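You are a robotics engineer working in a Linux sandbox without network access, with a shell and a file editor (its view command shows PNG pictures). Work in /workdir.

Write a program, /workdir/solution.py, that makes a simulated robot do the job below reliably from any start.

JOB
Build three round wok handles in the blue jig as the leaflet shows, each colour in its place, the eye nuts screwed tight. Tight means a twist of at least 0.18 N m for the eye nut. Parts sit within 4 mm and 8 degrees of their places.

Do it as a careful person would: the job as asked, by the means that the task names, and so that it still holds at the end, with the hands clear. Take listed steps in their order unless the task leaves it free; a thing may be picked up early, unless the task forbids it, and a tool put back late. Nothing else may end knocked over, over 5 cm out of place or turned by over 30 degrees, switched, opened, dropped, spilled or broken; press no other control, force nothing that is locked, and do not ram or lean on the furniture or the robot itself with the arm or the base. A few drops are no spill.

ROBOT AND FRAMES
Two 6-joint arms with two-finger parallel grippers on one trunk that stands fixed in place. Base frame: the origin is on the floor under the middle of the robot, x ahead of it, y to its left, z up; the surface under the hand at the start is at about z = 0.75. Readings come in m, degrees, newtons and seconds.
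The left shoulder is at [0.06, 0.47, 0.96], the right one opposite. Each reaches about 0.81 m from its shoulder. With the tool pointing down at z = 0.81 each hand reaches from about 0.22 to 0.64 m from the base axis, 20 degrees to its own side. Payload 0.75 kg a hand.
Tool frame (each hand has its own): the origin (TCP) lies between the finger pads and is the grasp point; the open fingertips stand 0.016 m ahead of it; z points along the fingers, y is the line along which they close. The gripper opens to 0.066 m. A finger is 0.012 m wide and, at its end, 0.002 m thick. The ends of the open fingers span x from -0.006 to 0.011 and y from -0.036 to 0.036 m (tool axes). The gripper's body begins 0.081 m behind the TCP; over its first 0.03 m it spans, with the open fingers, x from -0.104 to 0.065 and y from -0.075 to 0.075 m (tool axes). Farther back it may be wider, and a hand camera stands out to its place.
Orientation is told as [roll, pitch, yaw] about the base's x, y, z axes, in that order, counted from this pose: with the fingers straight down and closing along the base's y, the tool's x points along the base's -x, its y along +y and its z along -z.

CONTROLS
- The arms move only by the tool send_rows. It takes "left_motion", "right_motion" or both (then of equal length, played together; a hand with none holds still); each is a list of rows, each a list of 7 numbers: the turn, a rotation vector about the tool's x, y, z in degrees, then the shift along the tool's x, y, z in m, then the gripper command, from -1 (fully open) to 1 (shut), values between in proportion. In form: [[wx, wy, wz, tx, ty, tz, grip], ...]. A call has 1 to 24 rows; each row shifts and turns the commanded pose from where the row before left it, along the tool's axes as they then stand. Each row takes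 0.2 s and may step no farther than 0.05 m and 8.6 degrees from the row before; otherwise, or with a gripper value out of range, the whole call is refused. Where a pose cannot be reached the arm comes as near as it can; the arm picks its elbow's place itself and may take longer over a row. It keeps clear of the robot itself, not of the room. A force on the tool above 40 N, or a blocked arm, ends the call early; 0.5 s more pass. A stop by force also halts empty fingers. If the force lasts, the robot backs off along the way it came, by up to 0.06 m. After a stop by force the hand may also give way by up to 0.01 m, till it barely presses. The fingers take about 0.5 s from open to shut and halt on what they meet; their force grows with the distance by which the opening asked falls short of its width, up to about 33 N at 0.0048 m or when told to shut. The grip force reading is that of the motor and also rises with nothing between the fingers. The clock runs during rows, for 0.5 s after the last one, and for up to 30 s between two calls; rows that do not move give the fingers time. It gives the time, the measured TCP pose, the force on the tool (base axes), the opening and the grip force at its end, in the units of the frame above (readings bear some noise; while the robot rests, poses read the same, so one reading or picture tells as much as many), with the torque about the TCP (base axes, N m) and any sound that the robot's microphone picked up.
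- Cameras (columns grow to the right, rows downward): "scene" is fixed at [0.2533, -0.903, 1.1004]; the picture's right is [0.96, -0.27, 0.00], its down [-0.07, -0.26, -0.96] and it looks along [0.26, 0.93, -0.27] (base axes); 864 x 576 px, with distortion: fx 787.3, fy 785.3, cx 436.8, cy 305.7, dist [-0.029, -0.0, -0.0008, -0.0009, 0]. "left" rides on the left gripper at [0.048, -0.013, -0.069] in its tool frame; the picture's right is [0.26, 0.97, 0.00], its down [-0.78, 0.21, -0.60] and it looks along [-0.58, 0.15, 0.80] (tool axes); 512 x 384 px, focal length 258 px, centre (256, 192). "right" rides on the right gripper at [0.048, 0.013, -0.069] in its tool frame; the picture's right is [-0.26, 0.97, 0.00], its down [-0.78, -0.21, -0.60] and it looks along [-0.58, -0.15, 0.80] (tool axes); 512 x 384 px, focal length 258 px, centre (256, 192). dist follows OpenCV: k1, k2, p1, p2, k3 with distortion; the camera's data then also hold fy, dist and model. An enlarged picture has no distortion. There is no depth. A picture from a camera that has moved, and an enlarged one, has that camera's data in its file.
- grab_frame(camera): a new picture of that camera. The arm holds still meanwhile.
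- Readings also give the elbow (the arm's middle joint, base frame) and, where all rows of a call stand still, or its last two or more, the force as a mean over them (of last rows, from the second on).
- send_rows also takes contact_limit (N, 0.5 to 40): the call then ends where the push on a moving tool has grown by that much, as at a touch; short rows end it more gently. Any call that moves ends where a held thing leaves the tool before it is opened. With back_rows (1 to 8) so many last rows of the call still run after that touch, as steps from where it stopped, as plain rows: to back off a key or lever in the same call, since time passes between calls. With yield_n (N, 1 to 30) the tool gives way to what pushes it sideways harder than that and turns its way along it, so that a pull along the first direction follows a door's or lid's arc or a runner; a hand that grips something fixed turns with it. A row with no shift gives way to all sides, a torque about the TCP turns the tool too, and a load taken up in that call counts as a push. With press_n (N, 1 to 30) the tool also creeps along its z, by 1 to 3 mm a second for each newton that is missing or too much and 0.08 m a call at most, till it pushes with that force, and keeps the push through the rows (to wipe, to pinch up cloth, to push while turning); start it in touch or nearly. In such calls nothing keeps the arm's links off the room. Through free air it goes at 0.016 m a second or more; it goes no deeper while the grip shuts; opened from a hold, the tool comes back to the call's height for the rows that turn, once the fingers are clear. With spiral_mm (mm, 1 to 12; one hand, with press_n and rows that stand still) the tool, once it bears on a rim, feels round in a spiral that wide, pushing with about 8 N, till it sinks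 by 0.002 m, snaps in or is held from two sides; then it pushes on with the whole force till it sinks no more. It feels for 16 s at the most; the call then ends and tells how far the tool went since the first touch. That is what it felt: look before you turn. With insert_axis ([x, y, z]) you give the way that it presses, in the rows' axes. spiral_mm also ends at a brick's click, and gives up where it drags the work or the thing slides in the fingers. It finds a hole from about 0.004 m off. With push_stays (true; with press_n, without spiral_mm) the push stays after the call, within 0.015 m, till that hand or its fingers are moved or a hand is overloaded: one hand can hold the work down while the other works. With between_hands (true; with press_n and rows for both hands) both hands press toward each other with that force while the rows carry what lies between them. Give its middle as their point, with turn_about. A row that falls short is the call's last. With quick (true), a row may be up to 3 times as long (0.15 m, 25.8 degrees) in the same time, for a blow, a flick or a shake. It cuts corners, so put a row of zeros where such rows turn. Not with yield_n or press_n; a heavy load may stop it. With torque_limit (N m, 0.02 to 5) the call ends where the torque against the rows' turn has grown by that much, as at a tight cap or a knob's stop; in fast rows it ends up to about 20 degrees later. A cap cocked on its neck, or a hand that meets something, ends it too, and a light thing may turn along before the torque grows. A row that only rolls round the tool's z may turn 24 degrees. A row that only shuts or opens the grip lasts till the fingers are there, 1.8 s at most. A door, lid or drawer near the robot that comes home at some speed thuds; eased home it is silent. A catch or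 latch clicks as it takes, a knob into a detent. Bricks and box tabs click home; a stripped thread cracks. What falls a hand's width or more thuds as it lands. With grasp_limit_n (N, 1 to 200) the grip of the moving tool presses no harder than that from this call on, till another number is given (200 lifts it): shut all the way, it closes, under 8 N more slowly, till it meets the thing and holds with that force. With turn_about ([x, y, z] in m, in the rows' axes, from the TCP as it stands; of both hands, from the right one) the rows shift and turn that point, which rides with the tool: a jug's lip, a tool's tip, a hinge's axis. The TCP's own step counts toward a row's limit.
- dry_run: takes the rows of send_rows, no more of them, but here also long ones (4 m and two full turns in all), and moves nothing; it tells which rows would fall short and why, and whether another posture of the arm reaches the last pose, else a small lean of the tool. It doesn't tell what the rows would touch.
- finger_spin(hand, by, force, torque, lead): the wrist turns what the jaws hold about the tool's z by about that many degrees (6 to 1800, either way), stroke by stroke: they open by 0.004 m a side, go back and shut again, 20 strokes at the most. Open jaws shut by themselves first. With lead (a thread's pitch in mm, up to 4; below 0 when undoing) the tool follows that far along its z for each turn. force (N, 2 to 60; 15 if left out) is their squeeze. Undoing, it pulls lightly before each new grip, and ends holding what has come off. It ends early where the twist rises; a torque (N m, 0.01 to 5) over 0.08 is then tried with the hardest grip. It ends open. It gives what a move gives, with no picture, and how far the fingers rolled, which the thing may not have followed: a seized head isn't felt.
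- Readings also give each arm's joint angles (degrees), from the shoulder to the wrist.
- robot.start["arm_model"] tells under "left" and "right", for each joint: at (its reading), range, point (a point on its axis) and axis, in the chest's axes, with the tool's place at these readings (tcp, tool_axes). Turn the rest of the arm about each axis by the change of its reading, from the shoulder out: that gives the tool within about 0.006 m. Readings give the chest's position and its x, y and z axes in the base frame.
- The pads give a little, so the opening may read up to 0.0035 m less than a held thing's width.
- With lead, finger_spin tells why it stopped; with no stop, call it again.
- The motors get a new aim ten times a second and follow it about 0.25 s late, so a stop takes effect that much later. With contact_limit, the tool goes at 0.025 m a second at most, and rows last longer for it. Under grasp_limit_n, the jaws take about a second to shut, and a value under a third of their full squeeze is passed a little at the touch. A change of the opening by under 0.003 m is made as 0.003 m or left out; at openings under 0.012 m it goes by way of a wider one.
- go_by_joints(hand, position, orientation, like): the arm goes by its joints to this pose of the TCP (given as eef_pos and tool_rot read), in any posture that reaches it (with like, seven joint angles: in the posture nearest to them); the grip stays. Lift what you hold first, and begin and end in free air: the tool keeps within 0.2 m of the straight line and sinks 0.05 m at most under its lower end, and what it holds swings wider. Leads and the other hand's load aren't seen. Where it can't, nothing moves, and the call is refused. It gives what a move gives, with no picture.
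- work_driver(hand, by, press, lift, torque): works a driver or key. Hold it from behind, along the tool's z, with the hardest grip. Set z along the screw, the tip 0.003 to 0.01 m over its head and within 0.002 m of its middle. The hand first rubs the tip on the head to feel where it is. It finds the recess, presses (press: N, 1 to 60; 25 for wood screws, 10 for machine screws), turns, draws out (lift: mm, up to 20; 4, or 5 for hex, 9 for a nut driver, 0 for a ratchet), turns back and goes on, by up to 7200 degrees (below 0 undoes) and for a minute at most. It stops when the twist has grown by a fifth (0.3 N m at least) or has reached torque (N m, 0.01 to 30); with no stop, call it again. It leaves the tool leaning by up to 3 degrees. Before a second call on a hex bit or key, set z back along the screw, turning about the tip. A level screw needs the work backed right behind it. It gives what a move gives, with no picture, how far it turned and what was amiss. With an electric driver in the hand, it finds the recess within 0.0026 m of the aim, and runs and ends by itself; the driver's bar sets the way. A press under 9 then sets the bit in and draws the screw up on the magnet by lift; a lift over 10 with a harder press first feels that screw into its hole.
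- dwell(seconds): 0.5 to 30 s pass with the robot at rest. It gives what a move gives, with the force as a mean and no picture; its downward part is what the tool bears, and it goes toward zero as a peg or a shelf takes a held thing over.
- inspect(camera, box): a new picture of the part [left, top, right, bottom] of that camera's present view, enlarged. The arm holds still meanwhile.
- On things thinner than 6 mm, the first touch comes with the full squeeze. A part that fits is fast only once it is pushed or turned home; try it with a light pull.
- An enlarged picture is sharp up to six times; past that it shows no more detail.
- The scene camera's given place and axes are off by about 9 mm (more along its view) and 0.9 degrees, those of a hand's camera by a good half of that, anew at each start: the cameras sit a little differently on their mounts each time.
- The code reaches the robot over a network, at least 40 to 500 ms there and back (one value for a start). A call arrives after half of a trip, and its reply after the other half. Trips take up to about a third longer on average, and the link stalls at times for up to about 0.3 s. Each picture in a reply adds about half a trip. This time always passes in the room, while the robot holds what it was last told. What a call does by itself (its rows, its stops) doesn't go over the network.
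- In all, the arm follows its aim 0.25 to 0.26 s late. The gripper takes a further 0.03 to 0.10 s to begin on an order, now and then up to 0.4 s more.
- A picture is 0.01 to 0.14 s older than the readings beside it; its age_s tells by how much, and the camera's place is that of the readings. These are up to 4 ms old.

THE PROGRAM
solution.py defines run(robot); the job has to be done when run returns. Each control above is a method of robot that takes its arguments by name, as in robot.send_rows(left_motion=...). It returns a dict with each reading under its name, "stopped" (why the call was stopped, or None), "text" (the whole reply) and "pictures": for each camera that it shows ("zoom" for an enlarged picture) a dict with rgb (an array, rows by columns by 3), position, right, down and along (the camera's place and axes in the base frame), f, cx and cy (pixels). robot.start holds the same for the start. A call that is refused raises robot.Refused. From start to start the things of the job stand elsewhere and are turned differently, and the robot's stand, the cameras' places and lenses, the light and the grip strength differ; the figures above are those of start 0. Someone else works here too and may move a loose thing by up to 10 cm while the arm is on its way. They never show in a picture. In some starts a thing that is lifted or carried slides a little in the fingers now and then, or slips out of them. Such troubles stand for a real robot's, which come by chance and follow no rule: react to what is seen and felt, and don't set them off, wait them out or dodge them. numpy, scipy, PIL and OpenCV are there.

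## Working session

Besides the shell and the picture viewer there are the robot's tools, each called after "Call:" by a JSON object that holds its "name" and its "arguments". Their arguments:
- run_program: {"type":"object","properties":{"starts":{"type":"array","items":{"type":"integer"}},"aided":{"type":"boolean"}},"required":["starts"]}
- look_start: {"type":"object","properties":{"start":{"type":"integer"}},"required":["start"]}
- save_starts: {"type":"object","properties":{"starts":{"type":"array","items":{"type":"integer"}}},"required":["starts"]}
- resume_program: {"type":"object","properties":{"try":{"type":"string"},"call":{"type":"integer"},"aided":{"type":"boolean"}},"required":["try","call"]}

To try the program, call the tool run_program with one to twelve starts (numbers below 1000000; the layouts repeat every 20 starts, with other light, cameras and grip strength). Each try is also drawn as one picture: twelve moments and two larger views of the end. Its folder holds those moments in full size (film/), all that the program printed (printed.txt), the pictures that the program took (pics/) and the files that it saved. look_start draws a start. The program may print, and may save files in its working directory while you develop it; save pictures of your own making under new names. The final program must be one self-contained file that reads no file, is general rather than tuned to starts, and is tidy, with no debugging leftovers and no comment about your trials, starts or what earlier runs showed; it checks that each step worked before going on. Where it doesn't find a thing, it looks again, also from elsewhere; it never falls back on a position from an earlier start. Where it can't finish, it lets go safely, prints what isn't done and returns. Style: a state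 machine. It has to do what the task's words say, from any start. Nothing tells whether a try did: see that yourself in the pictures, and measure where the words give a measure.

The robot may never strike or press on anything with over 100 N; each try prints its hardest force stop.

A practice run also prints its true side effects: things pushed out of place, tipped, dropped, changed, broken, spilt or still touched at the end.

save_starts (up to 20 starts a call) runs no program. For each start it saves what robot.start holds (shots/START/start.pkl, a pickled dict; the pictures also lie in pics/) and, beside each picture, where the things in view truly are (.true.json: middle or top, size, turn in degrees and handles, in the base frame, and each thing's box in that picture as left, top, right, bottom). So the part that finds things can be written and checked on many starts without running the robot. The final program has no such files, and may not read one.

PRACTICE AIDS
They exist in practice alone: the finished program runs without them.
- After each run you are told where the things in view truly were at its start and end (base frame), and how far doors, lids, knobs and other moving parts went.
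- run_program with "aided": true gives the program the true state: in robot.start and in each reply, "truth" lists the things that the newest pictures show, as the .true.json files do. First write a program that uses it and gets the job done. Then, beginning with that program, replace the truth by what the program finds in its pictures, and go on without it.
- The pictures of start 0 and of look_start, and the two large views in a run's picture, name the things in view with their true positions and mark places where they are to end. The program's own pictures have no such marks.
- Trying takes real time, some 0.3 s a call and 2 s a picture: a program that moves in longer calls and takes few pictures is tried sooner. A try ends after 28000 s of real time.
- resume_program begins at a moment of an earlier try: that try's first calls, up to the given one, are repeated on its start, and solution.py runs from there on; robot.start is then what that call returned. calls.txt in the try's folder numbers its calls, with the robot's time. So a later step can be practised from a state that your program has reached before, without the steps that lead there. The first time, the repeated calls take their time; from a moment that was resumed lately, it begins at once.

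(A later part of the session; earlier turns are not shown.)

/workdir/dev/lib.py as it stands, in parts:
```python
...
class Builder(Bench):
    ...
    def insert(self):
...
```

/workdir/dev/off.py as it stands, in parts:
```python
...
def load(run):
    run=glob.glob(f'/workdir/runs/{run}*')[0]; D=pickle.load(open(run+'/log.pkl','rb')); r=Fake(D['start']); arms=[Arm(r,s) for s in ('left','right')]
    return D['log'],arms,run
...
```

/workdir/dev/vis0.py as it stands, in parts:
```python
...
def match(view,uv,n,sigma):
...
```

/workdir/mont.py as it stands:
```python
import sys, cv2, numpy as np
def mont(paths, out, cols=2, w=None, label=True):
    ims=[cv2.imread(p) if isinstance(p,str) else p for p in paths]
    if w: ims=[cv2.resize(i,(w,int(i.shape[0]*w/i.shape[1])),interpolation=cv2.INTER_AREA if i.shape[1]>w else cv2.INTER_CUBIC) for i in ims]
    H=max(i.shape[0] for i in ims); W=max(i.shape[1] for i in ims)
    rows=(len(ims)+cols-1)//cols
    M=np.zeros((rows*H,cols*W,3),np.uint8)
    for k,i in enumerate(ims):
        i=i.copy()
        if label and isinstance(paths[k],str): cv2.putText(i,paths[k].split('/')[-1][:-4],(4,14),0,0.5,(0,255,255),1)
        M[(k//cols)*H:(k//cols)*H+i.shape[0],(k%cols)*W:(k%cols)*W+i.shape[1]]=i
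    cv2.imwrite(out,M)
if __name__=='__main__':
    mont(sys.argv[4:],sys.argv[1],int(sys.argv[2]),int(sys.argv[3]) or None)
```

```bash
cd /workdir; for r in 024_start17 024_start18 025_start22; do echo == $r; grep -n -B12 -A3 TROUBLE runs/$r/out.txt | cut -c1-220 | tail -70; done
```

```text
== 024_start17
203-[434]   standing [-2.32  1.57  0.  ] 0.0 0.84 0.18 [([0.462, 0.304, 0.756], -67.0, 0, [0.75, 0.762])]
204-[441]   grip off [0.98 0.06 0.55]
205-[444]   in hand [-0.21 -0.03  0.33] [ 0.09 -0.42 -0.08] 0.90 0.0294 [([0.462, 0.305, 0.795], -68.0, 0, [0.789, 0.801])]
206-[446] post_watcher
207-[447]   in hand [0.21 0.01 0.01] [ 0.05  0.1  -0.06] 0.83 0.0294 [([0.499, -0.031, 0.936], -49.0, 1, [0.929, 0.942])]
208-[450]   measure [ 0.56 -0.99] bias [ 0.18 -0.19] tilt [ 0.65 -0.17] [ 0.5  -0.27] spin [ 0. -0.] sup [0.88 0.79 0.83 0.78] det -1.00
209-[450]     miss [ 0.09 -0.46] gap 12.3 askew 0.7
210-[451]   entered True -10.0 [([0.498, -0.03, 0.913], -49.0, 3, [0.906, 0.92])]
211-[451]   deeper 22 fall 19
212-[455]   verify [-1.   -1.54  0.45] 0.87 [([0.498, -0.03, 0.871], -48.0, 0, [0.865, 0.877])]
213-[455] approach left red grip band to 0 lean 26 az -40 cost 0.1 [0.44 0.14 0.75] t 1072.3
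214-[459]   standing [ 1.95 -3.67  0.  ] 0.0 0.06 2.28 [([0.427, 0.084, 0.756], -69.0, 0, [0.75, 0.762])]
215:[459] TROUBLE approach the red grip band is not where it was
216-[459] recover
217-[460] search_nearby
218-[473]   found red grip band [0.43 0.08 0.75] 0 0.69
--
365-[799]     step 47 0.40 0.0069 [ 1.67 -1.1  28.91]
366-[800]     step 51 0.41 0.0075 [ 1.82 -1.34 28.8 ]
367-[801]     step 55 0.45 0.0081 [ 2.   -1.41 28.86]
368-[805]   on tip: aside -0.2 sunk 9.0 0.58 0.78
369-[805] approach right chrome eye nut to None lean 8 az 297 cost 13.6 [ 0.37 -0.36  0.75] t 1778.9
370-[810]   standing [ 0.17 -0.82  0.  ] -3.2 0.60 0.01 [([0.498, -0.03, 0.927], -153.0, 0, [0.907, 0.947])]
371-[813]   grip off [ 0.16  1.43 -0.12]
372-[816]   in hand [ 0.56 -1.15 -0.05] [ 2.01 -1.97  0.99] 0.75 0.0023 [([0.498, -0.03, 0.927], -153.0, 0, [0.907, 0.947])]
373-[819] set_down
374-[820]   in hand [-14.14  -0.17  -1.43] [  0.02 -31.4   -0.54] 0.75 0.0023 [([0.498, -0.03, 0.927], -153.0, 0, [0.907, 0.947])]
375-[828] approach left chrome eye nut to 0 lean 24 az -90 cost 2.6 [ 0.3  -0.02  0.75] t 1827.1
376-[833]   standing [12.21 -0.9   0.  ] 2.8 0.27 0.14 [([0.498, -0.03, 0.927], -153.0, 0, [0.907, 0.947])]
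377:[833] TROUBLE approach the chrome eye nut is not where it was
378-[833] recover
379-[833] search_nearby
380-[848]   found chrome eye nut [ 0.31 -0.    0.75] 120 0.48
381-[848]   truth [([0.498, -0.03, 0.927], -153.0, 0, [0.907, 0.947])]
382-[848] approach left chrome eye nut to 0 lean 24 az 300 cost 2.3 [ 0.31 -0.    0.75] t 1874.7
383-[852]   standing [-4.18  5.76  0.  ] 2.2 0.36 0.24 [([0.498, -0.03, 0.927], -153.0, 0, [0.907, 0.947])]
384:[852] TROUBLE approach the chrome eye nut is not where it was
385-[852] recover
386-[852] search_nearby
387-[866]   found chrome eye nut [ 0.31 -0.    0.75] 89 0.49
388-[866]   truth [([0.498, -0.03, 0.927], -153.0, 0, [0.907, 0.947])]
389-[866] approach left chrome eye nut to 0 lean 24 az 269 cost 2.7 [ 0.31 -0.    0.75] t 1920.3
390-[870]   standing [0.44 8.3  0.  ] -1.2 0.37 0.09 [([0.498, -0.03, 0.927], -153.0, 0, [0.907, 0.947])]
391:[870] TROUBLE approach the chrome eye nut is not where it was
392-[870] recover
393-[870] search_nearby
394-[884]   found chrome eye nut [ 0.32 -0.    0.75] 120 0.47
395-[884]   truth [([0.498, -0.03, 0.927], -153.0, 0, [0.907, 0.947])]
396-[884] approach left chrome eye nut to 0 lean 24 az 300 cost 2.3 [ 0.32 -0.    0.75] t 1964.7
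397-[888]   standing [-4.6   5.77  0.  ] 1.1 0.36 0.25 [([0.498, -0.03, 0.927], -153.0, 0, [0.907, 0.947])]
398:[888] TROUBLE approach the chrome eye nut is not where it was
399-[888] recover
400-[888] search_nearby
401-[902]   found chrome eye nut [ 0.32 -0.    0.75] 118 0.47
402-[902]   truth [([0.498, -0.03, 0.927], -153.0, 0, [0.907, 0.947])]
403-[902] approach left chrome eye nut to 0 lean 24 az 298 cost 2.3 [ 0.32 -0.    0.75] t 2010.0
404-[906]   standing [-4.5   5.95  0.  ] 2.0 0.35 0.20 [([0.498, -0.03, 0.927], -153.0, 0, [0.907, 0.947])]
405:[906] TROUBLE approach the chrome eye nut is not where it was
406-[906] recover
407-[906] search_nearby
408-[920]   found chrome eye nut [0.32 0.   0.75] 150 0.45
409-[920]   truth [([0.498, -0.03, 0.927], -153.0, 0, [0.907, 0.947])]
410-[920] approach left chrome eye nut to 0 lean 24 az 330 cost 2.7 [0.32 0.   0.75] t 2056.2
411-[924]   standing [-5.83  1.62  0.  ] -0.2 0.30 0.16 [([0.498, -0.03, 0.927], -153.0, 0, [0.907, 0.947])]
412:[924] TROUBLE approach the chrome eye nut is not where it was
413-[924] end 2069.7 177.502426175
== 024_start18
339-[635]     miss [-46.31 -37.09] gap -29.6 askew 2.4
340-[636]     miss [-41.88 -32.95] gap 13.9 askew 2.3
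341-[637]     miss [-45.35 -35.25] gap -10.8 askew 0.7
342-[638]     miss [-46.84 -36.94] gap -12.9 askew 0.9
343-[639]     miss [-40.77 -31.91] gap 1.3 askew 1.5
344-[640]     miss [-45.05 -36.49] gap -1.8 askew 0.7
345-[641]     miss [-40.57 -32.69] gap 2.6 askew 1.4
346-[642]     miss [-49.78 -37.67] gap -27.1 askew 2.8
347-[643]     miss [-42.94 -33.25] gap 15.7 askew 2.2
348-[645]   in hand [ 0.01 -0.   -0.04] [ 0.01  0.02 -0.02] 0.76 0.0023 [([0.389, -0.099, 0.77], -52.0, 0, [0.75, 0.79])]
349-[648]   measure [-49.92 -33.07] bias [-3.68  1.78] tilt [-0.57 -0.87] [-1.76 -0.3 ] spin [-0.3   1.52] sup [0.41 0.67 0.33 0.63] det 0.87
350-[648] post_watcher
351:[648] TROUBLE post_watcher the chrome eye nut does not go on
352-[648] recover
353-[648] put_aside
354-[651] set_down
355-[652]   in hand [ 0.13  0.08 -0.09] [-0.12  0.04  0.12] 0.83 0.0023 [([0.389, -0.099, 0.77], -52.0, 0, [0.75, 0.79])]
356-[658] approach right chrome eye nut to 2 lean 16 az 33 cost 0.9 [ 0.41 -0.24  0.75] t 1495.2
357-[660]   standing [-5.22  1.5   0.  ] 0.3 0.22 0.23 [([0.389, -0.099, 0.77], -52.0, 0, [0.75, 0.79])]
358:[660] TROUBLE approach the chrome eye nut is not where it was
359-[660] recover
360-[660] search_nearby
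361-[671]   truth [([0.389, -0.099, 0.77], -52.0, 0, [0.75, 0.79])]
362-[671] search_everywhere
363-[709] take_stock
364:[709] TROUBLE take_stock not in sight: chrome eye nut
365-[709] recover
366-[709] search_everywhere
367-[747] take_stock
368:[747] TROUBLE take_stock not in sight: chrome eye nut
369-[747] recover
370-[747] search_everywhere
371-[785] take_stock
372:[785] TROUBLE take_stock not in sight: chrome eye nut
373-[785] recover
374-[785] search_everywhere
375-[823] take_stock
376-[823]   found chrome eye nut [ 0.4  -0.23  0.75] 0 0.38
377-[823] approach right chrome eye nut to 2 lean 16 az 0 cost 1.4 [ 0.4  -0.23  0.75] t 1906.4
378-[826]   standing [3.2  0.97 0.  ] 2.2 0.23 0.07 [([0.389, -0.099, 0.77], -52.0, 0, [0.75, 0.79])]
379:[826] TROUBLE approach the chrome eye nut is not where it was
380-[826] recover
381-[826] search_nearby
382-[837]   truth [([0.389, -0.099, 0.77], -52.0, 0, [0.75, 0.79])]
383-[837] search_everywhere
384-[875] take_stock
385:[875] TROUBLE take_stock not in sight: chrome eye nut
386-[875] end 2002.7 236.166748591
== 025_start22
36-[811] tighten
37-[812]     step 19 0.27 0.0029 [-3.1   1.11 -0.09]
38-[813]     step 17 0.51 0.0029 [-3.03  0.99 -0.2 ]
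39-[817]   on tip: aside -0.0 sunk 9.5 0.58 0.87
40-[817] approach right chrome eye nut to None lean 8 az 300 cost 13.7 [ 0.47 -0.31  0.75] t 1700.3
41-[822]   standing [-4.43  0.63  0.  ] -2.5 0.64 0.25 [([0.498, -0.03, 0.927], -159.0, 0, [0.907, 0.947])]
42-[828]   grip off [ 0.04 -0.01 -0.36]
43-[831]   in hand [-1.2   0.35  0.23] [ 0.02 -2.5   0.39] 0.79 0.0022 [([0.498, -0.03, 0.927], -159.0, 0, [0.907, 0.947])]
44-[834] set_down
45-[835]   in hand [-14.51  -0.18  -1.48] [  0.11 -31.86  -0.47] 0.76 0.0022 [([0.498, -0.03, 0.927], -159.0, 0, [0.907, 0.947])]
46-[843] approach left chrome eye nut to 0 lean 24 az -90 cost 2.7 [ 0.3  -0.02  0.75] t 1751.8
47-[848]   standing [4.27 6.08 0.  ] -4.1 0.19 0.17 [([0.498, -0.03, 0.927], -159.0, 0, [0.907, 0.947])]
48:[848] TROUBLE approach the chrome eye nut is not where it was
49-[848] recover
50-[848] search_nearby
51-[863]   found chrome eye nut [0.32 0.01 0.75] 150 0.42
52-[863]   truth [([0.498, -0.03, 0.927], -159.0, 0, [0.907, 0.947])]
53-[863] approach left chrome eye nut to 0 lean 24 az 330 cost 2.8 [0.32 0.01 0.75] t 1796.6
54-[867]   standing [-3.08 -0.77  0.  ] -0.2 0.24 0.26 [([0.498, -0.03, 0.927], -159.0, 0, [0.907, 0.947])]
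55:[867] TROUBLE approach the chrome eye nut is not where it was
56-[867] recover
57-[867] search_nearby
58-[882]   found chrome eye nut [0.32 0.   0.75] 149 0.41
59-[882]   truth [([0.498, -0.03, 0.927], -159.0, 0, [0.907, 0.947])]
60-[882] approach left chrome eye nut to 0 lean 24 az 329 cost 2.8 [0.32 0.   0.75] t 1846.6
61-[885]   standing [-2.07  1.22  0.  ] 6.5 0.28 0.15 [([0.498, -0.03, 0.927], -159.0, 0, [0.907, 0.947])]
62:[885] TROUBLE approach the chrome eye nut is not where it was
63-[885] recover
64-[885] search_nearby
65-[900]   found chrome eye nut [ 0.32 -0.01  0.75] 60 0.42
66-[900]   truth [([0.498, -0.03, 0.927], -159.0, 0, [0.907, 0.947])]
67-[900] approach left chrome eye nut to 0 lean 24 az 240 cost 3.7 [ 0.32 -0.01  0.75] t 1890.3
68-[904]   standing [-0.56 -4.81  0.  ] -2.0 0.31 0.23 [([0.498, -0.03, 0.927], -159.0, 0, [0.907, 0.947])]
69:[904] TROUBLE approach the chrome eye nut is not where it was
70-[904] recover
71-[904] search_nearby
72-[918]   found chrome eye nut [0.32 0.   0.75] 88 0.40
73-[918]   truth [([0.498, -0.03, 0.927], -159.0, 0, [0.907, 0.947])]
74-[918] approach left chrome eye nut to 0 lean 24 az 268 cost 2.8 [0.32 0.   0.75] t 1930.3
75-[922]   standing [1.67 5.41 0.  ] -1.5 0.31 0.19 [([0.498, -0.03, 0.927], -159.0, 0, [0.907, 0.947])]
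76:[922] TROUBLE approach the chrome eye nut is not where it was
77-[922] recover
78-[922] search_nearby
79-[937]   found chrome eye nut [ 0.32 -0.01  0.75] 60 0.40
80-[937]   truth [([0.498, -0.03, 0.927], -159.0, 0, [0.907, 0.947])]
81-[937] approach left chrome eye nut to 0 lean 24 az 240 cost 3.8 [ 0.32 -0.01  0.75] t 1980.3
82-[941]   standing [ 0.6  -4.88  0.  ] 2.5 0.32 0.25 [([0.498, -0.03, 0.927], -159.0, 0, [0.907, 0.947])]
83:[941] TROUBLE approach the chrome eye nut is not where it was
84-[941] end 1989.9 20.659429222
```

```bash
cd /workdir; ls runs/025_start22 | head -50 | tr '\n' ' '; python3 mont.py v/a.png 3 512 runs/025_start22/0831_v.jpg runs/025_start22/0835_v.jpg runs/025_start22/0848_v.jpg runs/024_start17/0816_v.jpg runs/024_start17/0820_v.jpg runs/024_start17/0833_v.jpg; grep -n "side effects" -A6 runs/025_start22/*.txt | head -20
```

```text
0712_v.jpg 0721_v.jpg 0730_v.jpg 0739_v.jpg 0747_v.jpg 0755_v.jpg 0764_v.jpg 0772_v.jpg 0780_v.jpg 0788_v.jpg 0793_v.jpg 0798_v.jpg 0803_v.jpg 0809_v.jpg 0817_v.jpg 0822_v.jpg 0831_v.jpg 0835_v.jpg 0848_v.jpg 0851_v.jpg 0853_v.jpg 0855_v.jpg 0859_v.jpg 0861_v.jpg 0863_v.jpg 0867_v.jpg 0870_v.jpg 0872_v.jpg 0874_v.jpg 0878_v.jpg 0880_v.jpg 0882_v.jpg 0885_v.jpg 0888_v.jpg 0890_v.jpg 0892_v.jpg 0896_v.jpg 0898_v.jpg 0900_v.jpg 0904_v.jpg 0907_v.jpg 0909_v.jpg 0911_v.jpg 0914_v.jpg 0916_v.jpg 0918_v.jpg 0922_v.jpg 0925_v.jpg 0927_v.jpg 0929_v.jpg 
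```

View /workdir/v/a.png

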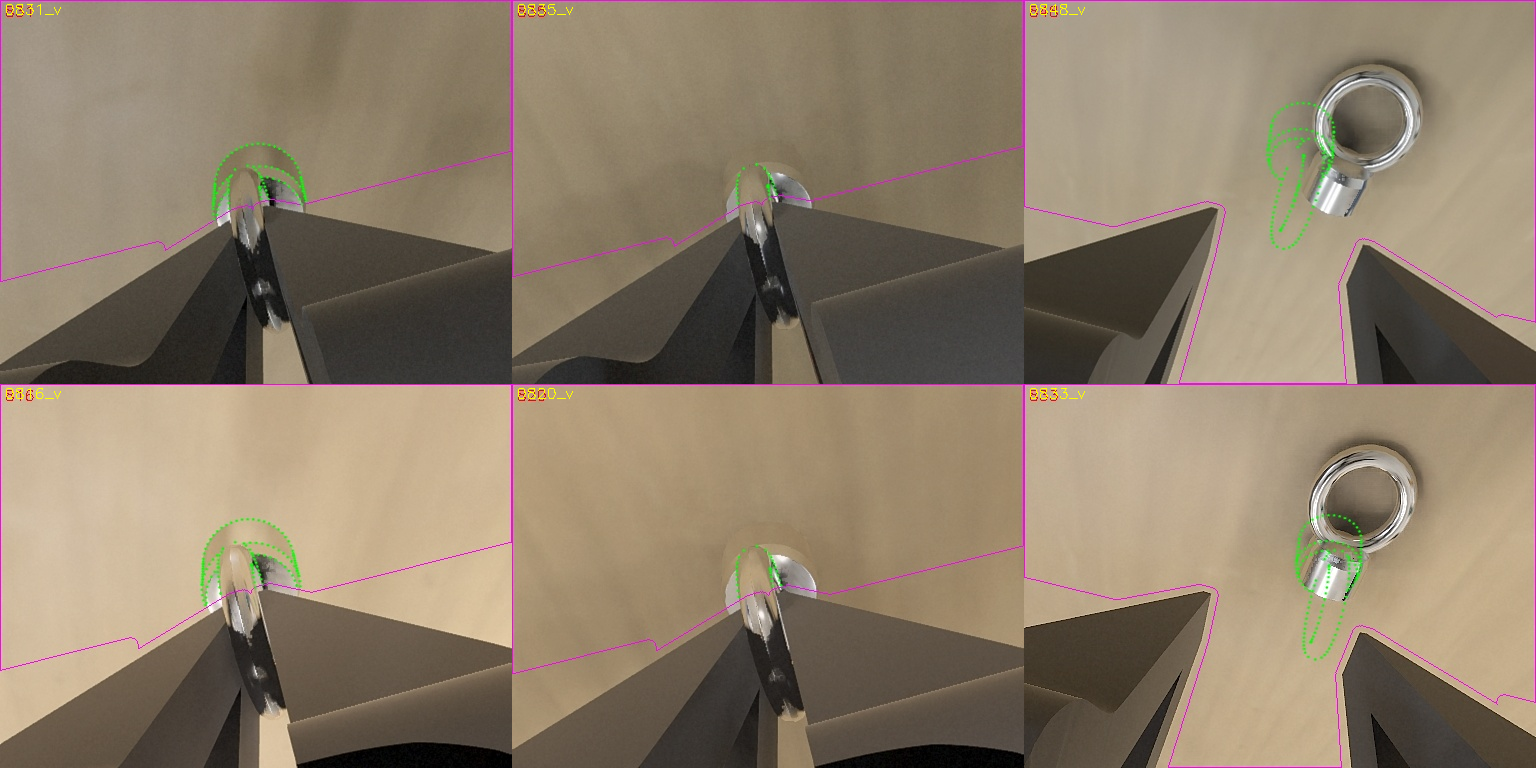

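```bash
cd /workdir; grep -n "approach.*nut" runs/024_start18/out.txt | head -3; awk 'NR>=262 && NR<=300' runs/024_start18/out.txt | cut -c1-200; echo; grep -n -B22 -A14 "TROUBLE post_watcher" runs/024_start22/out.txt | cut -c1-210 | head -70
```

```text
250:[519] approach right chrome eye nut to 2 lean 16 az 89 cost 2.5 [ 0.41 -0.31  0.75] t 1213.2
356:[658] approach right chrome eye nut to 2 lean 16 az 33 cost 0.9 [ 0.41 -0.24  0.75] t 1495.2
358:[660] TROUBLE approach the chrome eye nut is not where it was
[546]     miss [-46.32 -37.79] gap -25.8 askew 2.8
[547]     miss [-39.88 -32.  ] gap 8.6 askew 1.7
[548]     miss [-39.99 -29.9 ] gap 3.4 askew 1.7
[549]     miss [-40.93 -32.39] gap -5.5 askew 0.6
[550]     miss [-45.11 -35.21] gap -14.1 askew 0.9
[551]     miss [-40.01 -30.54] gap 6.4 askew 1.8
[552]     miss [-41.68 -31.62] gap -6.5 askew 0.9
[553]     miss [-44.5  -35.01] gap -18.7 askew 1.5
[554]     miss [-40.05 -29.4 ] gap 12.0 askew 2.5
[555]     miss [-41.5  -32.48] gap -16.6 askew 1.6
[557]   in hand [ 0.1   0.12 -0.55] [-0.17  0.07 -0.06] 0.84 0.0023 [([0.389, -0.099, 0.77], -52.0, 0, [0.75, 0.79])]
[560]   measure [-54.07 -36.65] bias [-7.33  1.06] tilt [2.44 0.55] [-0.1  -0.57] spin [-0.69  0.14] sup [0.26 0.59 0.22 0.64] det -0.97
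[560] post_watcher
[561]   in hand [-0.12 -0.01 -0.09] [ 0.   -0.19 -0.07] 0.74 0.0023 [([0.389, -0.099, 0.77], -52.0, 0, [0.75, 0.79])]
[563]   measure [-50.39 -40.58] bias [-3.73 -2.98] tilt [1.71 0.54] [-0.73 -0.41] spin [-0.42  0.28] sup [0.29 0.68 0.52 0.  ] det 0.97
[563] post_watcher
[564]   in hand [-0.01 -0.02 -0.02] [ 0.02 -0.   -0.03] 0.73 0.0023 [([0.389, -0.099, 0.77], -52.0, 0, [0.75, 0.79])]
[568]   measure [-41.8  -39.99] bias [ 4.84 -2.39] tilt [0.99 1.51] [-1.44  0.55] spin [0.91 1.18] sup [0.37 0.62 0.26 0.66] det -0.87
[568]     miss [-40.87 -39.19] gap -12.6 askew 1.8
[569]     miss [-38.02 -30.93] gap 3.4 askew 1.3
[570]     miss [-41.18 -32.27] gap 0.0 askew 0.8
[571]     miss [-38.36 -29.91] gap -4.7 askew 0.4
[572]     miss [-42.62 -34.47] gap -15.6 askew 1.6
[573]     miss [-38.41 -29.7 ] gap 19.2 askew 3.0
[574]     miss [-40.79 -32.65] gap -6.4 askew 0.8
[575]     miss [-38.33 -30.81] gap -1.3 askew 0.7
[576]     miss [-38.75 -31.77] gap -4.3 askew 0.5
[577]     miss [-43.12 -34.82] gap -10.8 askew 1.0
[578]     miss [-39.72 -32.  ] gap 1.5 askew 0.6
[579]     miss [-43.43 -34.17] gap -14.9 askew 0.8
[581]   in hand [-0.03 -0.03 -0.14] [ 0.04  0.04 -0.01] 0.79 0.0023 [([0.389, -0.099, 0.77], -52.0, 0, [0.75, 0.79])]
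[584]   measure [-42.52 -24.59] bias [-0.48  2.5 ] tilt [-1.52 -1.71] [-1.66  0.41] spin [0.53 2.05] sup [0.42 0.66 0.3  0.6 ] det 0.87
[584]     miss [-43.14 -25.12] gap 11.1 askew 2.3
[585]     miss [-38.86 -29.26] gap 0.1 askew 1.3
[586]     miss [-42.51 -33.3 ] gap -19.8 askew 2.4
[587]     miss [-46.39 -35.67] gap -19.8 askew 2.0
[588]     miss [-39.94 -30.73] gap 19.2 askew 2.9
[589]     miss [-39.69 -31.82] gap -11.2 askew 0.7
[590]     miss [-44.38 -34.68] gap -6.5 askew 0.6

135-[291]     miss [-0.43 -0.92] gap 16.7 askew 0.4
136-[292]     miss [-0.5   0.66] gap 12.5 askew 0.1
137-[293]   entered True -9.5 [([0.497, 0.057, 0.912], -116.0, 2, [0.905, 0.919])]
138-[293]   deeper 108 fall 8
139-[298]   verify [-0.49  0.03  0.54] 0.72 [([0.498, 0.055, 0.797], -115.0, 0, [0.791, 0.803])]
140-[298] approach right black long grip to 2 lean 26 az 25 cost 0.1 [ 0.64 -0.2   0.75] t 696.0
141-[302]   standing [-2.42 -0.75  0.  ] 0.0 0.63 0.26 [([0.632, -0.204, 0.781], -80.0, 0, [0.75, 0.812])]
142-[305]   grip off [0.78 0.9  0.79]
143-[308]   in hand [ 4.75  0.76 -3.92] [-0.4  13.51  0.22] 0.44 0.0277 [([0.63, -0.204, 0.782], -85.0, 0, [0.751, 0.813])]
144-[310] post_watcher
145-[311]   in hand [ 0.19  0.04 -0.26] [-0.15  0.79  0.18] 0.48 0.0277 [([0.507, -0.108, 0.933], -70.0, 15, [0.898, 0.967])]
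146-[314]   measure [-2.37 -1.35] bias [-2.38 -2.76] tilt [ 0.94 -0.75] [ 0.4  -1.01] spin [0. 0.] sup [0.21 0.72 0.51 0.52] det 1.00
147-[314] post_watcher
148-[315]   in hand [ 0.21 -0.01  0.58] [-0.13  0.26  0.17] 0.52 0.0277 [([0.507, -0.108, 0.932], -70.0, 15, [0.897, 0.967])]
149-[320]   measure [9.52 5.88] bias [9.35 4.34] tilt [ 0.69 -0.08] [-0.19 -0.34] spin [ 0. -0.] sup [0.15 0.48 0.18 0.67] det 0.97
150-[320] post_watcher
151-[321]   in hand [0.2  0.   0.78] [-0.16  0.06  0.22] 0.51 0.0277 [([0.507, -0.109, 0.932], -70.0, 15, [0.897, 0.967])]
152-[323]   measure [9.15 5.06] bias [8.7  3.31] tilt [ 1.44 -0.3 ] [ 0.34 -0.4 ] spin [-0.  0.] sup [0.17 0.64 0.55 0.48] det 0.96
153-[323] post_watcher
154-[324]   in hand [-0.14  0.03 -0.57] [-0.13  0.75  0.16] 0.53 0.0277 [([0.507, -0.109, 0.932], -70.0, 15, [0.897, 0.967])]
155-[328]   measure [3.63 9.04] bias [3.41 7.43] tilt [1.86 0.43] [0.06 0.01] spin [ 0. -0.] sup [0.23 0.59 0.13 0.76] det 0.87
156-[328] post_watcher
157:[328] TROUBLE post_watcher the black long grip does not go on
158-[328] recover
159-[328] put_aside
160-[335] set_down
161-[336]   in hand [-1.76 -1.09  0.37] [ 1.13  0.3  -1.02] 0.56 0.0292 [([0.315, -0.089, 0.783], -53.0, 15, [0.749, 0.818])]
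162-[337] STOP send_rows stopped in row 3 (right hand): the force on the tool passed its limit at 40 N (the readings are from after the stop); the commanded pose is now the measured one
163-[342] STOP send_rows stopped in row 5 (right hand): the force on the tool passed its limit at 40 N (the readings are from after the stop); the commanded pose is now the measured one
164-[344] approach right black long grip to 2 lean 22 az 56 cost 0.0 [ 0.31 -0.09  0.75] t 789.4
165-[346]   standing [2.66 5.66 0.  ] -0.0 0.43 0.23 [([0.323, -0.081, 0.781], -53.0, 0, [0.75, 0.812])]
166-[352]   grip off [ 0.52 -0.61 -0.17]
167-[355]   in hand [-8.01 -0.13 -1.2 ] [ 0.39  1.46 -0.21] 0.93 0.0295 [([0.321, -0.081, 0.817], -54.0, 1, [0.785, 0.848])]
168-[357] post_watcher
169-[358]   in hand [ 0.06 -0.01  0.22] [ 0.05  0.71 -0.04] 0.95 0.0295 [([0.505, -0.113, 0.96], -71.0, 2, [0.929, 0.992])]
170-[360]   measure [7.32 3.29] bias [4.63 3.42] tilt [-1.82 -0.67] [-2.12 -1.21] spin [ 0.01 -0.  ] sup [0.89 0.76 0.95 0.68] det 1.00
171-[360]     miss [6.51 2.64] gap 16.2 askew 1.9
```

```bash
cd /workdir; awk 'NR>=248 && NR<=262' runs/024_start18/out.txt | cut -c1-200; python3 - <<'E'
import sys; sys.path.insert(0,'dev')
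from off import *
log,arms,d=load('024_start18')
for l in log:
    if l['kind']=='call' and 530<=l['n']<=546 and l['name']=='send_rows':
        r=l['r']; print(l['n'], len(l['kw'].get('right_motion',[])), r['right_eef_pos'], r['right_tool_rot'], r['right_joint angles'], r['right_wrist_force'], r['stopped'])
        if l['n'] in (532,533,545): print(r['text'][:600])
E
python3 mont.py v/a.png 3 512 runs/024_start22/0302_v.jpg runs/024_start22/0308_v.jpg runs/024_start22/0311_v.jpg runs/024_start22/0314_v.jpg runs/024_start22/0320_v.jpg runs/024_start22/0355_v.jpg
```

```text
[515]   deeper 18 fall 10
[519]   verify [ 0.8   0.52 -1.07] 0.76 [([0.498, 0.055, 0.892], -11.0, 0, [0.877, 0.907])]
[519] approach right chrome eye nut to 2 lean 16 az 89 cost 2.5 [ 0.41 -0.31  0.75] t 1213.2
[524]   standing [3.07 1.14 0.  ] -0.7 0.49 0.29 [([0.389, -0.099, 0.77], -52.0, 0, [0.75, 0.79])]
[527]   grip off [1.3  0.28 1.13]
[530]   in hand [-16.57   0.25   1.71] [ -0.24 -32.08   0.52] 0.65 0.0027 [([0.389, -0.099, 0.77], -52.0, 0, [0.75, 0.79])]
[536] post_watcher
[537]   in hand [ 0.24 -0.11 -0.65] [ 0.12  0.07 -0.38] 0.83 0.0023 [([0.389, -0.099, 0.77], -52.0, 0, [0.75, 0.79])]
[539]   measure [-35.84 -29.28] bias [ 0.48 -1.7 ] tilt [-2.65 -2.66] [-0.7  -0.23] spin [-0.41  0.02] sup [0.41 0.63 0.82 0.  ] det 1.00
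[539] post_watcher
[540]   in hand [-0.02 -0.05  0.02] [ 0.04 -0.13  0.02] 0.79 0.0023 [([0.389, -0.099, 0.77], -52.0, 0, [0.75, 0.79])]
[544]   measure [-34.8  -25.38] bias [1.47 2.21] tilt [-3.03 -3.54] [-0.97 -1.03] spin [0.23 0.8 ] sup [0.32 0.64 0.32 0.59] det 0.97
[544]     miss [-35.78 -26.22] gap 19.9 askew 4.7
[545]     miss [-40.63 -30.92] gap -3.1 askew 0.8
[546]     miss [-46.32 -37.79] gap -25.8 askew 2.8
531 20 [0.4612, -0.1479, 0.9462] [0.8, 19.7, 56.1] [40.5, 60.2, 0.0, 15.1, -5.4, 123.9, -17.8] [9.0, 8.7, -3.9] None
532 7 [0.458, -0.1511, 0.9578] [0.7, 17.5, 55.9] [40.2, 51.7, 0.0, 28.9, -4.4, 116.4, -17.0] [-11.3, -10.4, -6.5] None
clock: 1244.7
left_eef_pos: [0.3266, 0.3235, 1.0362]
left_tool_rot: [-2.2, -0.7, -23.9]
left_wrist_force: [0.1, 0.6, 1.0]
left_moment: [0.04, 0.01, 0.0]
left_gripper_width: 0.0654
left_grasp_force: 0.1
left_joint angles: [27.3, -10.7, 0.0, 106.4, 2.2, 83.4, 3.1]
left_elbow: [0.0631, 0.4691, 1.266]
right_eef_pos: [0.458, -0.1511, 0.9578]
right_tool_rot: [0.7, 17.5, 55.9]
right_wrist_force: [-11.3, -10.4, -6.5]
right_moment: [0.35, -0.27, 0.08]
right_gripper_width: 0.0023
right_grasp_force: 23.7
right_joint angles: [40.2, 51.7, 0.0, 28.9, -4.4, 116.4, -17.0]
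right_elbow: [0.2682, -0.2942, 1.0991
533 7 [0.4638, -0.1459, 0.9621] [0.5, 16.8, 55.6] [40.3, 58.0, 0.0, 15.5, -4.7, 122.8, -17.3] [-9.3, -7.5, -0.9] None
clock: 1246.9
left_eef_pos: [0.3269, 0.3236, 1.0364]
left_tool_rot: [-2.2, -0.7, -23.9]
left_wrist_force: [0.1, -0.4, -0.5]
left_moment: [0.07, 0.0, 0.02]
left_gripper_width: 0.0654
left_grasp_force: 0.1
left_joint angles: [27.3, -10.7, 0.0, 106.4, 2.2, 83.4, 3.1]
left_elbow: [0.0631, 0.4691, 1.266]
right_eef_pos: [0.4638, -0.1459, 0.9621]
right_tool_rot: [0.5, 16.8, 55.6]
right_wrist_force: [-9.3, -7.5, -0.9]
right_moment: [0.31, -0.2, 0.01]
right_gripper_width: 0.0023
right_grasp_force: 24.1
right_joint angles: [40.3, 58.0, 0.0, 15.5, -4.7, 122.8, -17.3]
right_elbow: [0.2781, -0.2848, 1.0681
534 6 [0.4617, -0.1474, 0.9449] [1.1, 19.1, 56.0] [40.3, 58.3, 0.0, 18.9, -4.7, 121.5, -17.3] [8.8, 8.0, 1.0] None
535 7 [0.4596, -0.149, 0.9392] [1.4, 19.7, 56.1] [40.3, 56.4, 0.0, 23.9, -4.5, 119.1, -17.2] [-2.5, -3.2, -8.0] None
536 7 [0.4646, -0.145, 0.9738] [0.1, 15.3, 55.7] [40.3, 58.1, 0.0, 12.8, -4.7, 123.8, -17.6] [-3.7, -3.9, 1.8] None
538 0 [0.4641, -0.1459, 0.9711] [0.3, 15.9, 55.8] [40.3, 58.5, 0.0, 12.5, -4.8, 124.3, -17.7] [-2.5, -2.5, 1.9] None
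541 0 [0.4642, -0.1459, 0.9709] [0.3, 15.9, 55.8] [40.2, 58.6, 0.0, 12.4, -4.8, 124.3, -17.7] [-1.9, -2.2, 2.0] None
543 0 [0.4642, -0.1459, 0.9705] [0.3, 15.9, 55.8] [40.2, 58.7, 0.0, 12.3, -4.8, 124.4, -17.7] [-1.1, -1.6, 1.2] None
545 6 [0.4606, -0.1488, 0.9512] [1.3, 19.4, 55.7] [40.2, 60.3, 0.0, 13.8, -4.8, 125.0, -17.4] [-6.0, -4.7, 0.3] None
clock: 1270.9
left_eef_pos: [0.3201, -0.0706, 0.9662]
left_tool_rot: [-0.6, -26.8, -21.4]
left_wrist_force: [-2.3, 7.4, -4.8]
left_moment: [-0.22, -0.18, -0.1]
left_gripper_width: 0.0654
left_grasp_force: 0.1
left_joint angles: [70.7, 39.3, 0.0, 52.5, -20.8, 70.8, 53.1]
left_elbow: [0.138, 0.247, 1.1542]
right_eef_pos: [0.4606, -0.1488, 0.9512]
right_tool_rot: [1.3, 19.4, 55.7]
right_wrist_force: [-6.0, -4.7, 0.3]
right_moment: [0.31, -0.22, 0.04]
right_gripper_width: 0.0023
right_grasp_force: 23.8
right_joint angles: [40.2, 60.3, 0.0, 13.8, -4.8, 125.0, -17.4]
right_elbow: [0.2811, -0.283, 1.
546 7 [0.4544, -0.1561, 0.9287] [2.1, 22.4, 56.4] [40.1, 55.3, 0.0, 28.7, -4.7, 118.1, -17.3] [0.7, -0.1, -5.1] None
```

View /workdir/v/a.png

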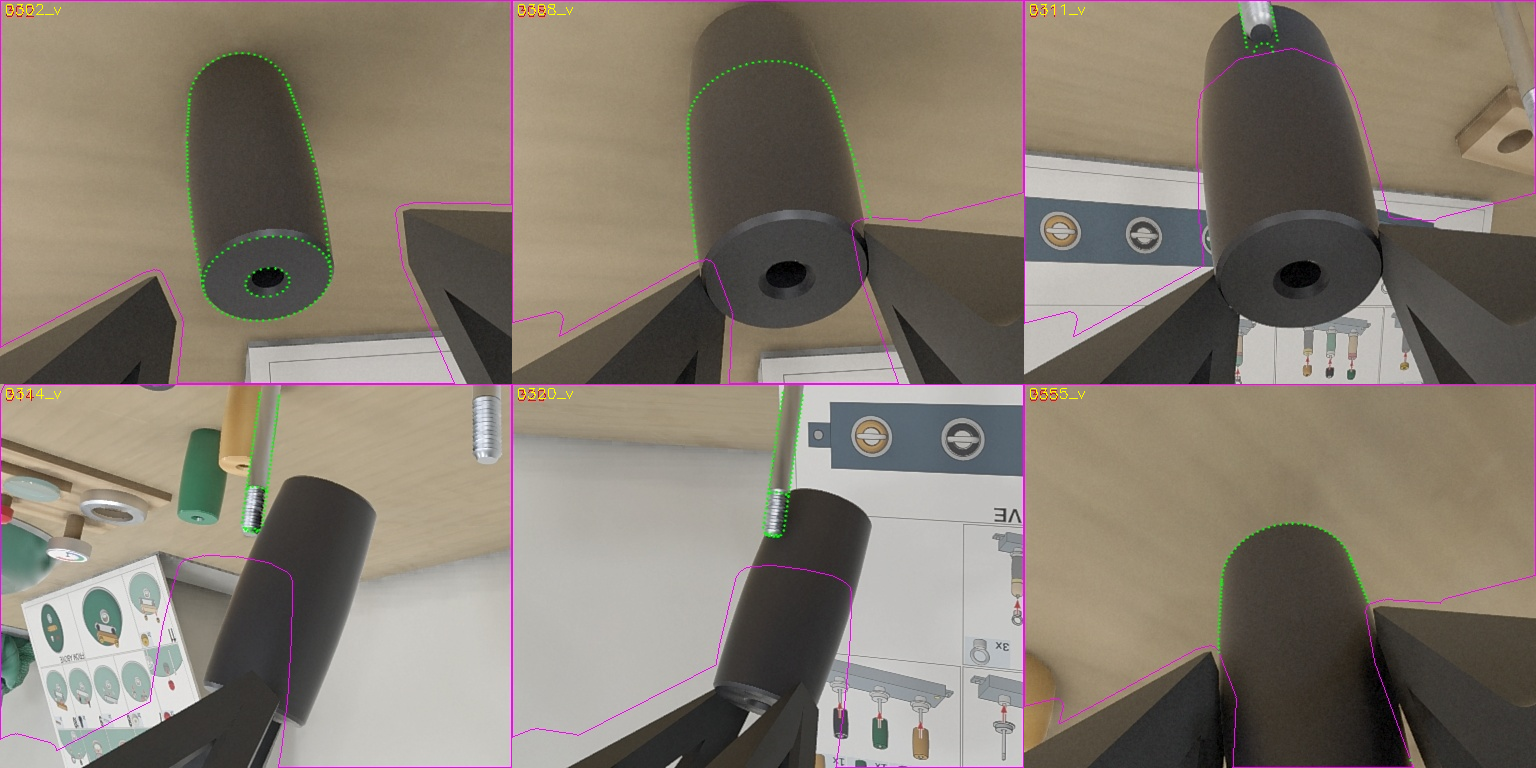

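```bash
cd /workdir; python3 - <<'E'
import re,glob,numpy as np
for f in sorted(glob.glob('runs/02[245]_*/out.txt')):
    cur=''; first=True
    for l in open(f):
        m=re.match(r'\[(\d+)\] approach (\w+) (.*) to (\S+) lean (\d+)',l)
        if m: cur=m[3]+' lean '+m[5]; first=True
        m=re.match(r'\[(\d+)\]   in hand \[(.*?)\] \[(.*?)\] (\S+) (\S+) (.*)',l)
        if m:
            d=np.array(m[2].split(),float); a=np.array(m[3].split(),float); s=float(m[4])
            if abs(d).max()>(5 if first else 2.5) or abs(a).max()>(6 if first else 3) or s<0.55: print(f[5:16],m[1],cur,'first' if first else '',d.round(1),a.round(1),s,m[5],m[6][:70])
            first=False
E
```

```text
022_start0/ 274 steel socket rod lean 26  [ 3.4 -0.1 -1.5] [-0.2  2.1 -0.5] 0.65 0.005 [([0.5, -0.114, 0.868], -97.0, 1, [0.788, 0.948])]
022_start0/ 322 steel socket rod lean 26  [ 3.4  0.2 -2. ] [-0.1  2.1 -0. ] 0.7 0.005 [([0.501, -0.113, 0.866], -100.0, 2, [0.785, 0.946])]
022_start0/ 371 steel socket rod lean 26  [ 3.  -0.  -1.5] [ 0.   1.6 -0.1] 0.74 0.005 [([0.503, -0.113, 0.869], -97.0, 3, [0.788, 0.949])]
022_start9/ 454 steel flame guard lean 34 first [-0.3  0.  -0.5] [ 0.3  2.  -0.3] 0.38 0.0293 [([0.611, 0.088, 0.785], -70.0, 1, [0.779, 0.792])]
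024_start16 87 steel flame guard lean 34  [ 0.6 -0.1 -0.5] [-0.   2.5  0.1] 0.39 0.0293 [([0.313, 0.137, 0.767], -135.0, 1, [0.761, 0.773])]
024_start17 89 steel flame guard lean 30  [ 0.5 -0.1 -0.4] [0.  2.8 0. ] 0.45 0.0306 [([0.348, 0.161, 0.767], -137.0, 1, [0.76, 0.773])]
024_start17 235 steel flame guard lean 42 first [-4.7  0.4 -0.1] [ 0.1 -6.9 -0.4] 0.47 0.0293 [([0.347, 0.163, 0.784], -153.0, 1, [0.778, 0.791])]
024_start17 239 steel flame guard lean 42  [ 0.  -0.  -0.4] [ 0.2 -0.3 -0.1] 0.43 0.0293 [([0.502, -0.114, 0.934], 180.0, 7, [0.925, 0.943])]
024_start17 244 steel flame guard lean 42  [ 0.   0.  -0.2] [ 0.  -0.1 -0. ] 0.43 0.0293 [([0.499, -0.115, 0.924], -180.0, 5, [0.915, 0.932])]
024_start17 262 steel flame guard lean 38 first [-0.9 -0.2 -2.8] [ 0.3 -7.1 -0.1] 0.42 0.0302 [([0.537, 0.26, 0.792], -117.0, 0, [0.786, 0.798])]
024_start17 266 steel flame guard lean 38  [1.2 0.4 3.2] [-0.3  6.9  0.2] 0.67 0.0302 [([0.499, -0.032, 0.936], -127.0, 7, [0.927, 0.946])]
024_start17 674 chrome eye nut lean 28  [-1.1  0.2  0.5] [-0.3 -4.1 -0.1] 0.65 0.0025 [([0.497, -0.03, 0.95], -120.0, 0, [0.93, 0.971])]
024_start17 820 chrome eye nut lean 8  [-14.1  -0.2  -1.4] [  0.  -31.4  -0.5] 0.75 0.0023 [([0.498, -0.03, 0.927], -153.0, 0, [0.907, 0.947])]
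024_start18 290 black long grip lean 30 first [-0.9  0.5 -5.5] [-0.5  2.5  0.3] 0.95 0.03 [([0.607, -0.141, 0.811], -90.0, 1, [0.78, 0.843])]
024_start18 340 beech long grip lean 46 first [-0.   0.5 -5.5] [-0.5  2.   0.5] 0.8 0.0308 [([0.606, -0.225, 0.821], -64.0, 0, [0.79, 0.853])]
024_start18 530 chrome eye nut lean 16 first [-16.6   0.2   1.7] [ -0.2 -32.1   0.5] 0.65 0.0027 [([0.389, -0.099, 0.77], -52.0, 0, [0.75, 0.79])]
024_start19 207 steel socket rod lean 30 first [ 5.4  0.3 10.9] [ 0.  -0.4  0. ] 0.67 0.0049 [([0.621, 0.166, 0.847], -91.0, 0, [0.767, 0.927])]
024_start21 387 steel flame guard lean 26 first [-0.6  0.1 -0.1] [-0.3  3.9  0.2] 0.47 0.0306 [([0.434, 0.275, 0.796], -78.0, 0, [0.79, 0.802])]
024_start21 390 steel flame guard lean 26  [-0.8 -0.  -0.4] [ 0.2 -5.  -0.1] 0.7 0.0306 [([0.5, 0.056, 0.938], -64.0, 4, [0.93, 0.946])]
024_start21 759 chrome eye nut lean 28 first [ 1.  -0.5  3.1] [1.6 0.5 1.3] 0.54 0.0036 [([0.414, -0.214, 0.807], -69.0, 1, [0.786, 0.827])]
024_start21 762 chrome eye nut lean 28  [-1.3 -0.   1.1] [-0.2 -3.7  0.2] 0.53 0.0036 [([0.5, -0.026, 0.95], -119.0, 1, [0.93, 0.971])]
024_start21 766 chrome eye nut lean 28  [ 0.4 -0.  -0.7] [0.2 0.8 0.3] 0.53 0.0036 [([0.498, -0.029, 0.942], -119.0, 2, [0.921, 0.963])]
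024_start22 212 steel socket rod lean 30  [ 2.9 -0.  -2. ] [0.1 2.  0. ] 0.81 0.005 [([0.504, 0.054, 0.86], -90.0, 3, [0.78, 0.941])]
024_start22 308 black long grip lean 26 first [ 4.8  0.8 -3.9] [-0.4 13.5  0.2] 0.44 0.0277 [([0.63, -0.204, 0.782], -85.0, 0, [0.751, 0.813])]
024_start22 311 black long grip lean 26  [ 0.2  0.  -0.3] [-0.2  0.8  0.2] 0.48 0.0277 [([0.507, -0.108, 0.933], -70.0, 15, [0.898, 0.967])]
024_start22 315 black long grip lean 26  [ 0.2 -0.   0.6] [-0.1  0.3  0.2] 0.52 0.0277 [([0.507, -0.108, 0.932], -70.0, 15, [0.897, 0.967])]
024_start22 321 black long grip lean 26  [0.2 0.  0.8] [-0.2  0.1  0.2] 0.51 0.0277 [([0.507, -0.109, 0.932], -70.0, 15, [0.897, 0.967])]
024_start22 324 black long grip lean 26  [-0.1  0.  -0.6] [-0.1  0.8  0.2] 0.53 0.0277 [([0.507, -0.109, 0.932], -70.0, 15, [0.897, 0.967])]
024_start22 355 black long grip lean 22 first [-8.  -0.1 -1.2] [ 0.4  1.5 -0.2] 0.93 0.0295 [([0.321, -0.081, 0.817], -54.0, 1, [0.785, 0.848])]
024_start23 504 green grip end lean 42  [-0.5  0.  -2.4] [-0.1  4.4  0.1] 0.55 0.0287 [([0.495, 0.054, 0.946], -22.0, 2, [0.93, 0.962])]
024_start23 795 chrome eye nut lean 24  [-1.6  0.2  1.7] [-0.1 -3.4 -0.1] 0.57 0.0024 [([0.498, -0.03, 0.927], 158.0, 0, [0.907, 0.947])]
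024_start25 152 steel socket rod lean 38  [ 2.1 -0.3  2.9] [ 0.1 -0.  -0.1] 0.85 0.0051 [([0.496, -0.029, 0.865], -87.0, 1, [0.785, 0.945])]
024_start25 495 green grip end lean 42 first [-1.  -0.2  5.2] [ 0.1  0.4 -0. ] 0.79 0.0301 [([0.517, -0.37, 0.806], -55.0, 0, [0.791, 0.821])]
024_start28 339 black long grip lean 22 first [ 1.  0. -7.] [-0.  2.  0.] 0.95 0.0296 [([0.617, -0.204, 0.81], -116.0, 1, [0.779, 0.842])]
024_start28 365 green long grip lean 34  [ 2.4 -0.1 -7.5] [ 0.3  8.  -0.2] 0.73 0.0296 [([0.5, -0.032, 0.965], -9.0, 1, [0.933, 0.996])]
024_start28 390 beech long grip lean 50 first [-0.3  0.2  7.4] [ -0.2 -10.1   0.2] 0.53 0.0277 [([0.732, -0.239, 0.807], -104.0, 0, [0.776, 0.839])]
024_start28 394 beech long grip lean 50  [ 0.   0.2 -0.2] [-0.2 -1.2  0.1] 0.45 0.0277 [([0.494, 0.05, 0.968], -89.0, 9, [0.934, 1.002])]
024_start28 397 beech long grip lean 50  [  5.1  -0.2 -17.9] [ 0.2 18.3 -0.2] 0.48 0.0277 [([0.494, 0.049, 0.968], -89.0, 9, [0.934, 1.002])]
024_start28 406 beech long grip lean 50  [ 0.1 -0.  -0.8] [ 0.  -0.1 -0. ] 0.49 0.0277 [([0.497, 0.056, 0.963], -90.0, 3, [0.931, 0.996])]
024_start28 569 green grip end lean 46 first [ 0.7  0.2 -2.7] [-0.2  0.1  0.2] 0.43 0.0289 [([0.462, -0.344, 0.803], -101.0, 0, [0.788, 0.818])]
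024_start28 572 green grip end lean 46  [ 3.1 -0.2 -2.2] [ 0.1  4.5 -0.1] 0.52 0.0289 [([0.496, 0.053, 0.945], -129.0, 0, [0.93, 0.96])]
024_start28 699 chrome eye nut lean 28 first [ 1.3  0.1 -0.1] [ 0.8 -0.3  1.3] 0.54 0.0035 [([0.498, -0.115, 0.927], -167.0, 0, [0.907, 0.947])]
025_start22 835 chrome eye nut lean 8  [-14.5  -0.2  -1.5] [  0.1 -31.9  -0.5] 0.76 0.0022 [([0.498, -0.03, 0.927], -159.0, 0, [0.907, 0.947])]
```

```bash
cd /workdir; for r in 024_start15 024_start19 024_start21; do echo == $r; grep -n -B7 -A1 "TROUBLE.*not in the fingers" runs/$r/out.txt | cut -c1-200; done; grep -n -B5 -A2 "TROUBLE approach" runs/024_start14/out.txt | cut -c1-200 | head -24; grep -c TROUBLE runs/024*/out.txt
```

```text
== 024_start15
132-[308] approach right black long grip to 2 lean 22 az 57 cost 0.0 [ 0.31 -0.08  0.75] t 712.9
133-[312]   standing [2.05 3.54 0.  ] 0.0 0.60 0.13 [([0.303, -0.079, 0.781], -51.0, 0, [0.75, 0.812])]
134-[315]   grip off [-0.52 -0.35 -0.72]
135-[318]   in hand [ 3.24  0.27 -1.97] [-0.31  1.57  0.13] 0.96 0.03 [([0.303, -0.078, 0.815], -50.0, 1, [0.784, 0.846])]
136-[319] STOP send_rows stopped in row 9 (right hand): the held thing left the tool; the commanded pose is now the measured one
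137-[319] HEARD : thud
138-stopped in row 9 (right hand): the held thing left th
139:[319] TROUBLE carry the black long grip is not in the fingers
140-[319] recover
== 024_start19
104-[250]   in hand [ 0.6   0.07 -1.03] [-0.27 -0.32  0.11] 0.70 0.03 [([0.558, 0.256, 0.788], -87.0, 1, [0.781, 0.794])]
105-[253] set_down
106-[254]   in hand [-0.03  0.01  0.03] [-0.1  -0.16  0.04] 0.74 0.03 [([0.315, 0.001, 0.769], -126.0, 0, [0.763, 0.775])]
107-[259] approach right steel flame guard to 2 lean 26 az 62 cost 0.1 [0.31 0.   0.75] t 648.1
108-[263]   standing [1.56 2.46 0.  ] 0.0 0.73 0.77 [([0.313, 0.005, 0.756], -126.0, 0, [0.75, 0.762])]
109-[266]   grip off [ 0.11 -0.82 -0.19]
110-[268] STOP send_rows stopped in row 6 (right hand): the held thing left the tool; the commanded pose is now the measured one
111:[268] TROUBLE grasp the steel flame guard is not in the fingers
112-[268] recover
== 024_start21
117-[268]   entered True -7.5 [([0.499, 0.056, 0.849], -90.0, 1, [0.769, 0.929])]
118-[268]   deeper 10 fall 2
119-[272]   verify [-0.15 -1.36 -0.29] 0.58 [([0.498, 0.055, 0.836], -90.0, 0, [0.756, 0.916])]
120-[272] approach left steel flame guard to None lean 22 az -17 cost 8.1 [0.52 0.33 0.75] t 615.6
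121-[276]   standing [-1.05 -0.37  0.  ] -0.0 0.75 0.30 [([0.523, 0.326, 0.756], -93.0, 0, [0.75, 0.762])]
122-[280]   grip off [0.14 0.23 0.08]
123-[282] STOP send_rows stopped in row 5 (left hand): the held thing left the tool; the commanded pose is now the measured one
124:[282] TROUBLE grasp the steel flame guard is not in the fingers
125-[282] recover
42-[119]   entered True -12.2 [([0.497, -0.03, 0.845], -90.0, 1, [0.765, 0.925])]
43-[119]   deeper 4 fall 3
44-[123]   verify [-0.84 -0.81 -0.5 ] 0.59 [([0.498, -0.03, 0.836], -90.0, 0, [0.756, 0.916])]
45-[123] approach right steel socket rod to 2 lean 26 az 45 cost 0.0 [ 0.5  -0.03  0.76] t 331.1
46-[127]   standing [ 0.89 -0.69  0.  ] 0.0 0.43 0.00 [([0.498, -0.03, 0.836], -90.0, 0, [0.756, 0.916])]
47:[127] TROUBLE approach the steel socket rod is not where it was
48-[127] recover
49-[127] search_nearby
runs/024_start14/out.txt:7
runs/024_start15/out.txt:7
runs/024_start16/out.txt:7
runs/024_start17/out.txt:7
runs/024_start18/out.txt:7
runs/024_start19/out.txt:7
runs/024_start21/out.txt:7
runs/024_start22/out.txt:7
runs/024_start23/out.txt:0
runs/024_start25/out.txt:7
runs/024_start28/out.txt:7
runs/024_start32/out.txt:0
```

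```bash
cd /workdir; for r in runs/024*; do echo == $r; grep TROUBLE $r/out.txt | sed 's/TROUBLE//' | cut -c1-80 | awk '{k=$0; sub(/^\[[0-9]+\]/,"",k); if(k!=p) printf "%s; ", $0; p=k} END{print ""}'; done
```

```text
== runs/024_start14
[127]  approach the steel socket rod is not where it was; [181]  take_stock not in sight: steel socket rod; 
== runs/024_start15
[319]  carry the black long grip is not in the fingers; [372]  take_stock not in sight: black long grip; 
== runs/024_start16
[410]  approach the yellow grip band is not where it was; [789]  screw the eye nut does not get tight; 
== runs/024_start17
[459]  approach the red grip band is not where it was; [833]  approach the chrome eye nut is not where it was; 
== runs/024_start18
[648]  post_watcher the chrome eye nut does not go on; [660]  approach the chrome eye nut is not where it was; [709]  take_stock not in sight: chrome eye nut; [826]  approach the chrome eye nut is not where it was; [875]  take_stock not in sight: chrome eye nut; 
== runs/024_start19
[228]  approach the steel flame guard is not where it was; [268]  grasp the steel flame guard is not in the fingers; [1010]  screw the eye nut does not get tight; 
== runs/024_start21
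[282]  grasp the steel flame guard is not in the fingers; [342]  approach the steel flame guard is not where it was; [970]  screw the eye nut does not get tight; 
== runs/024_start22
[328]  post_watcher the black long grip does not go on; [882]  screw the eye nut does not get tight; 
== runs/024_start23

== runs/024_start25
[749]  screw the eye nut does not get tight; 
== runs/024_start28
[888]  screw the eye nut does not get tight; 
== runs/024_start32
```

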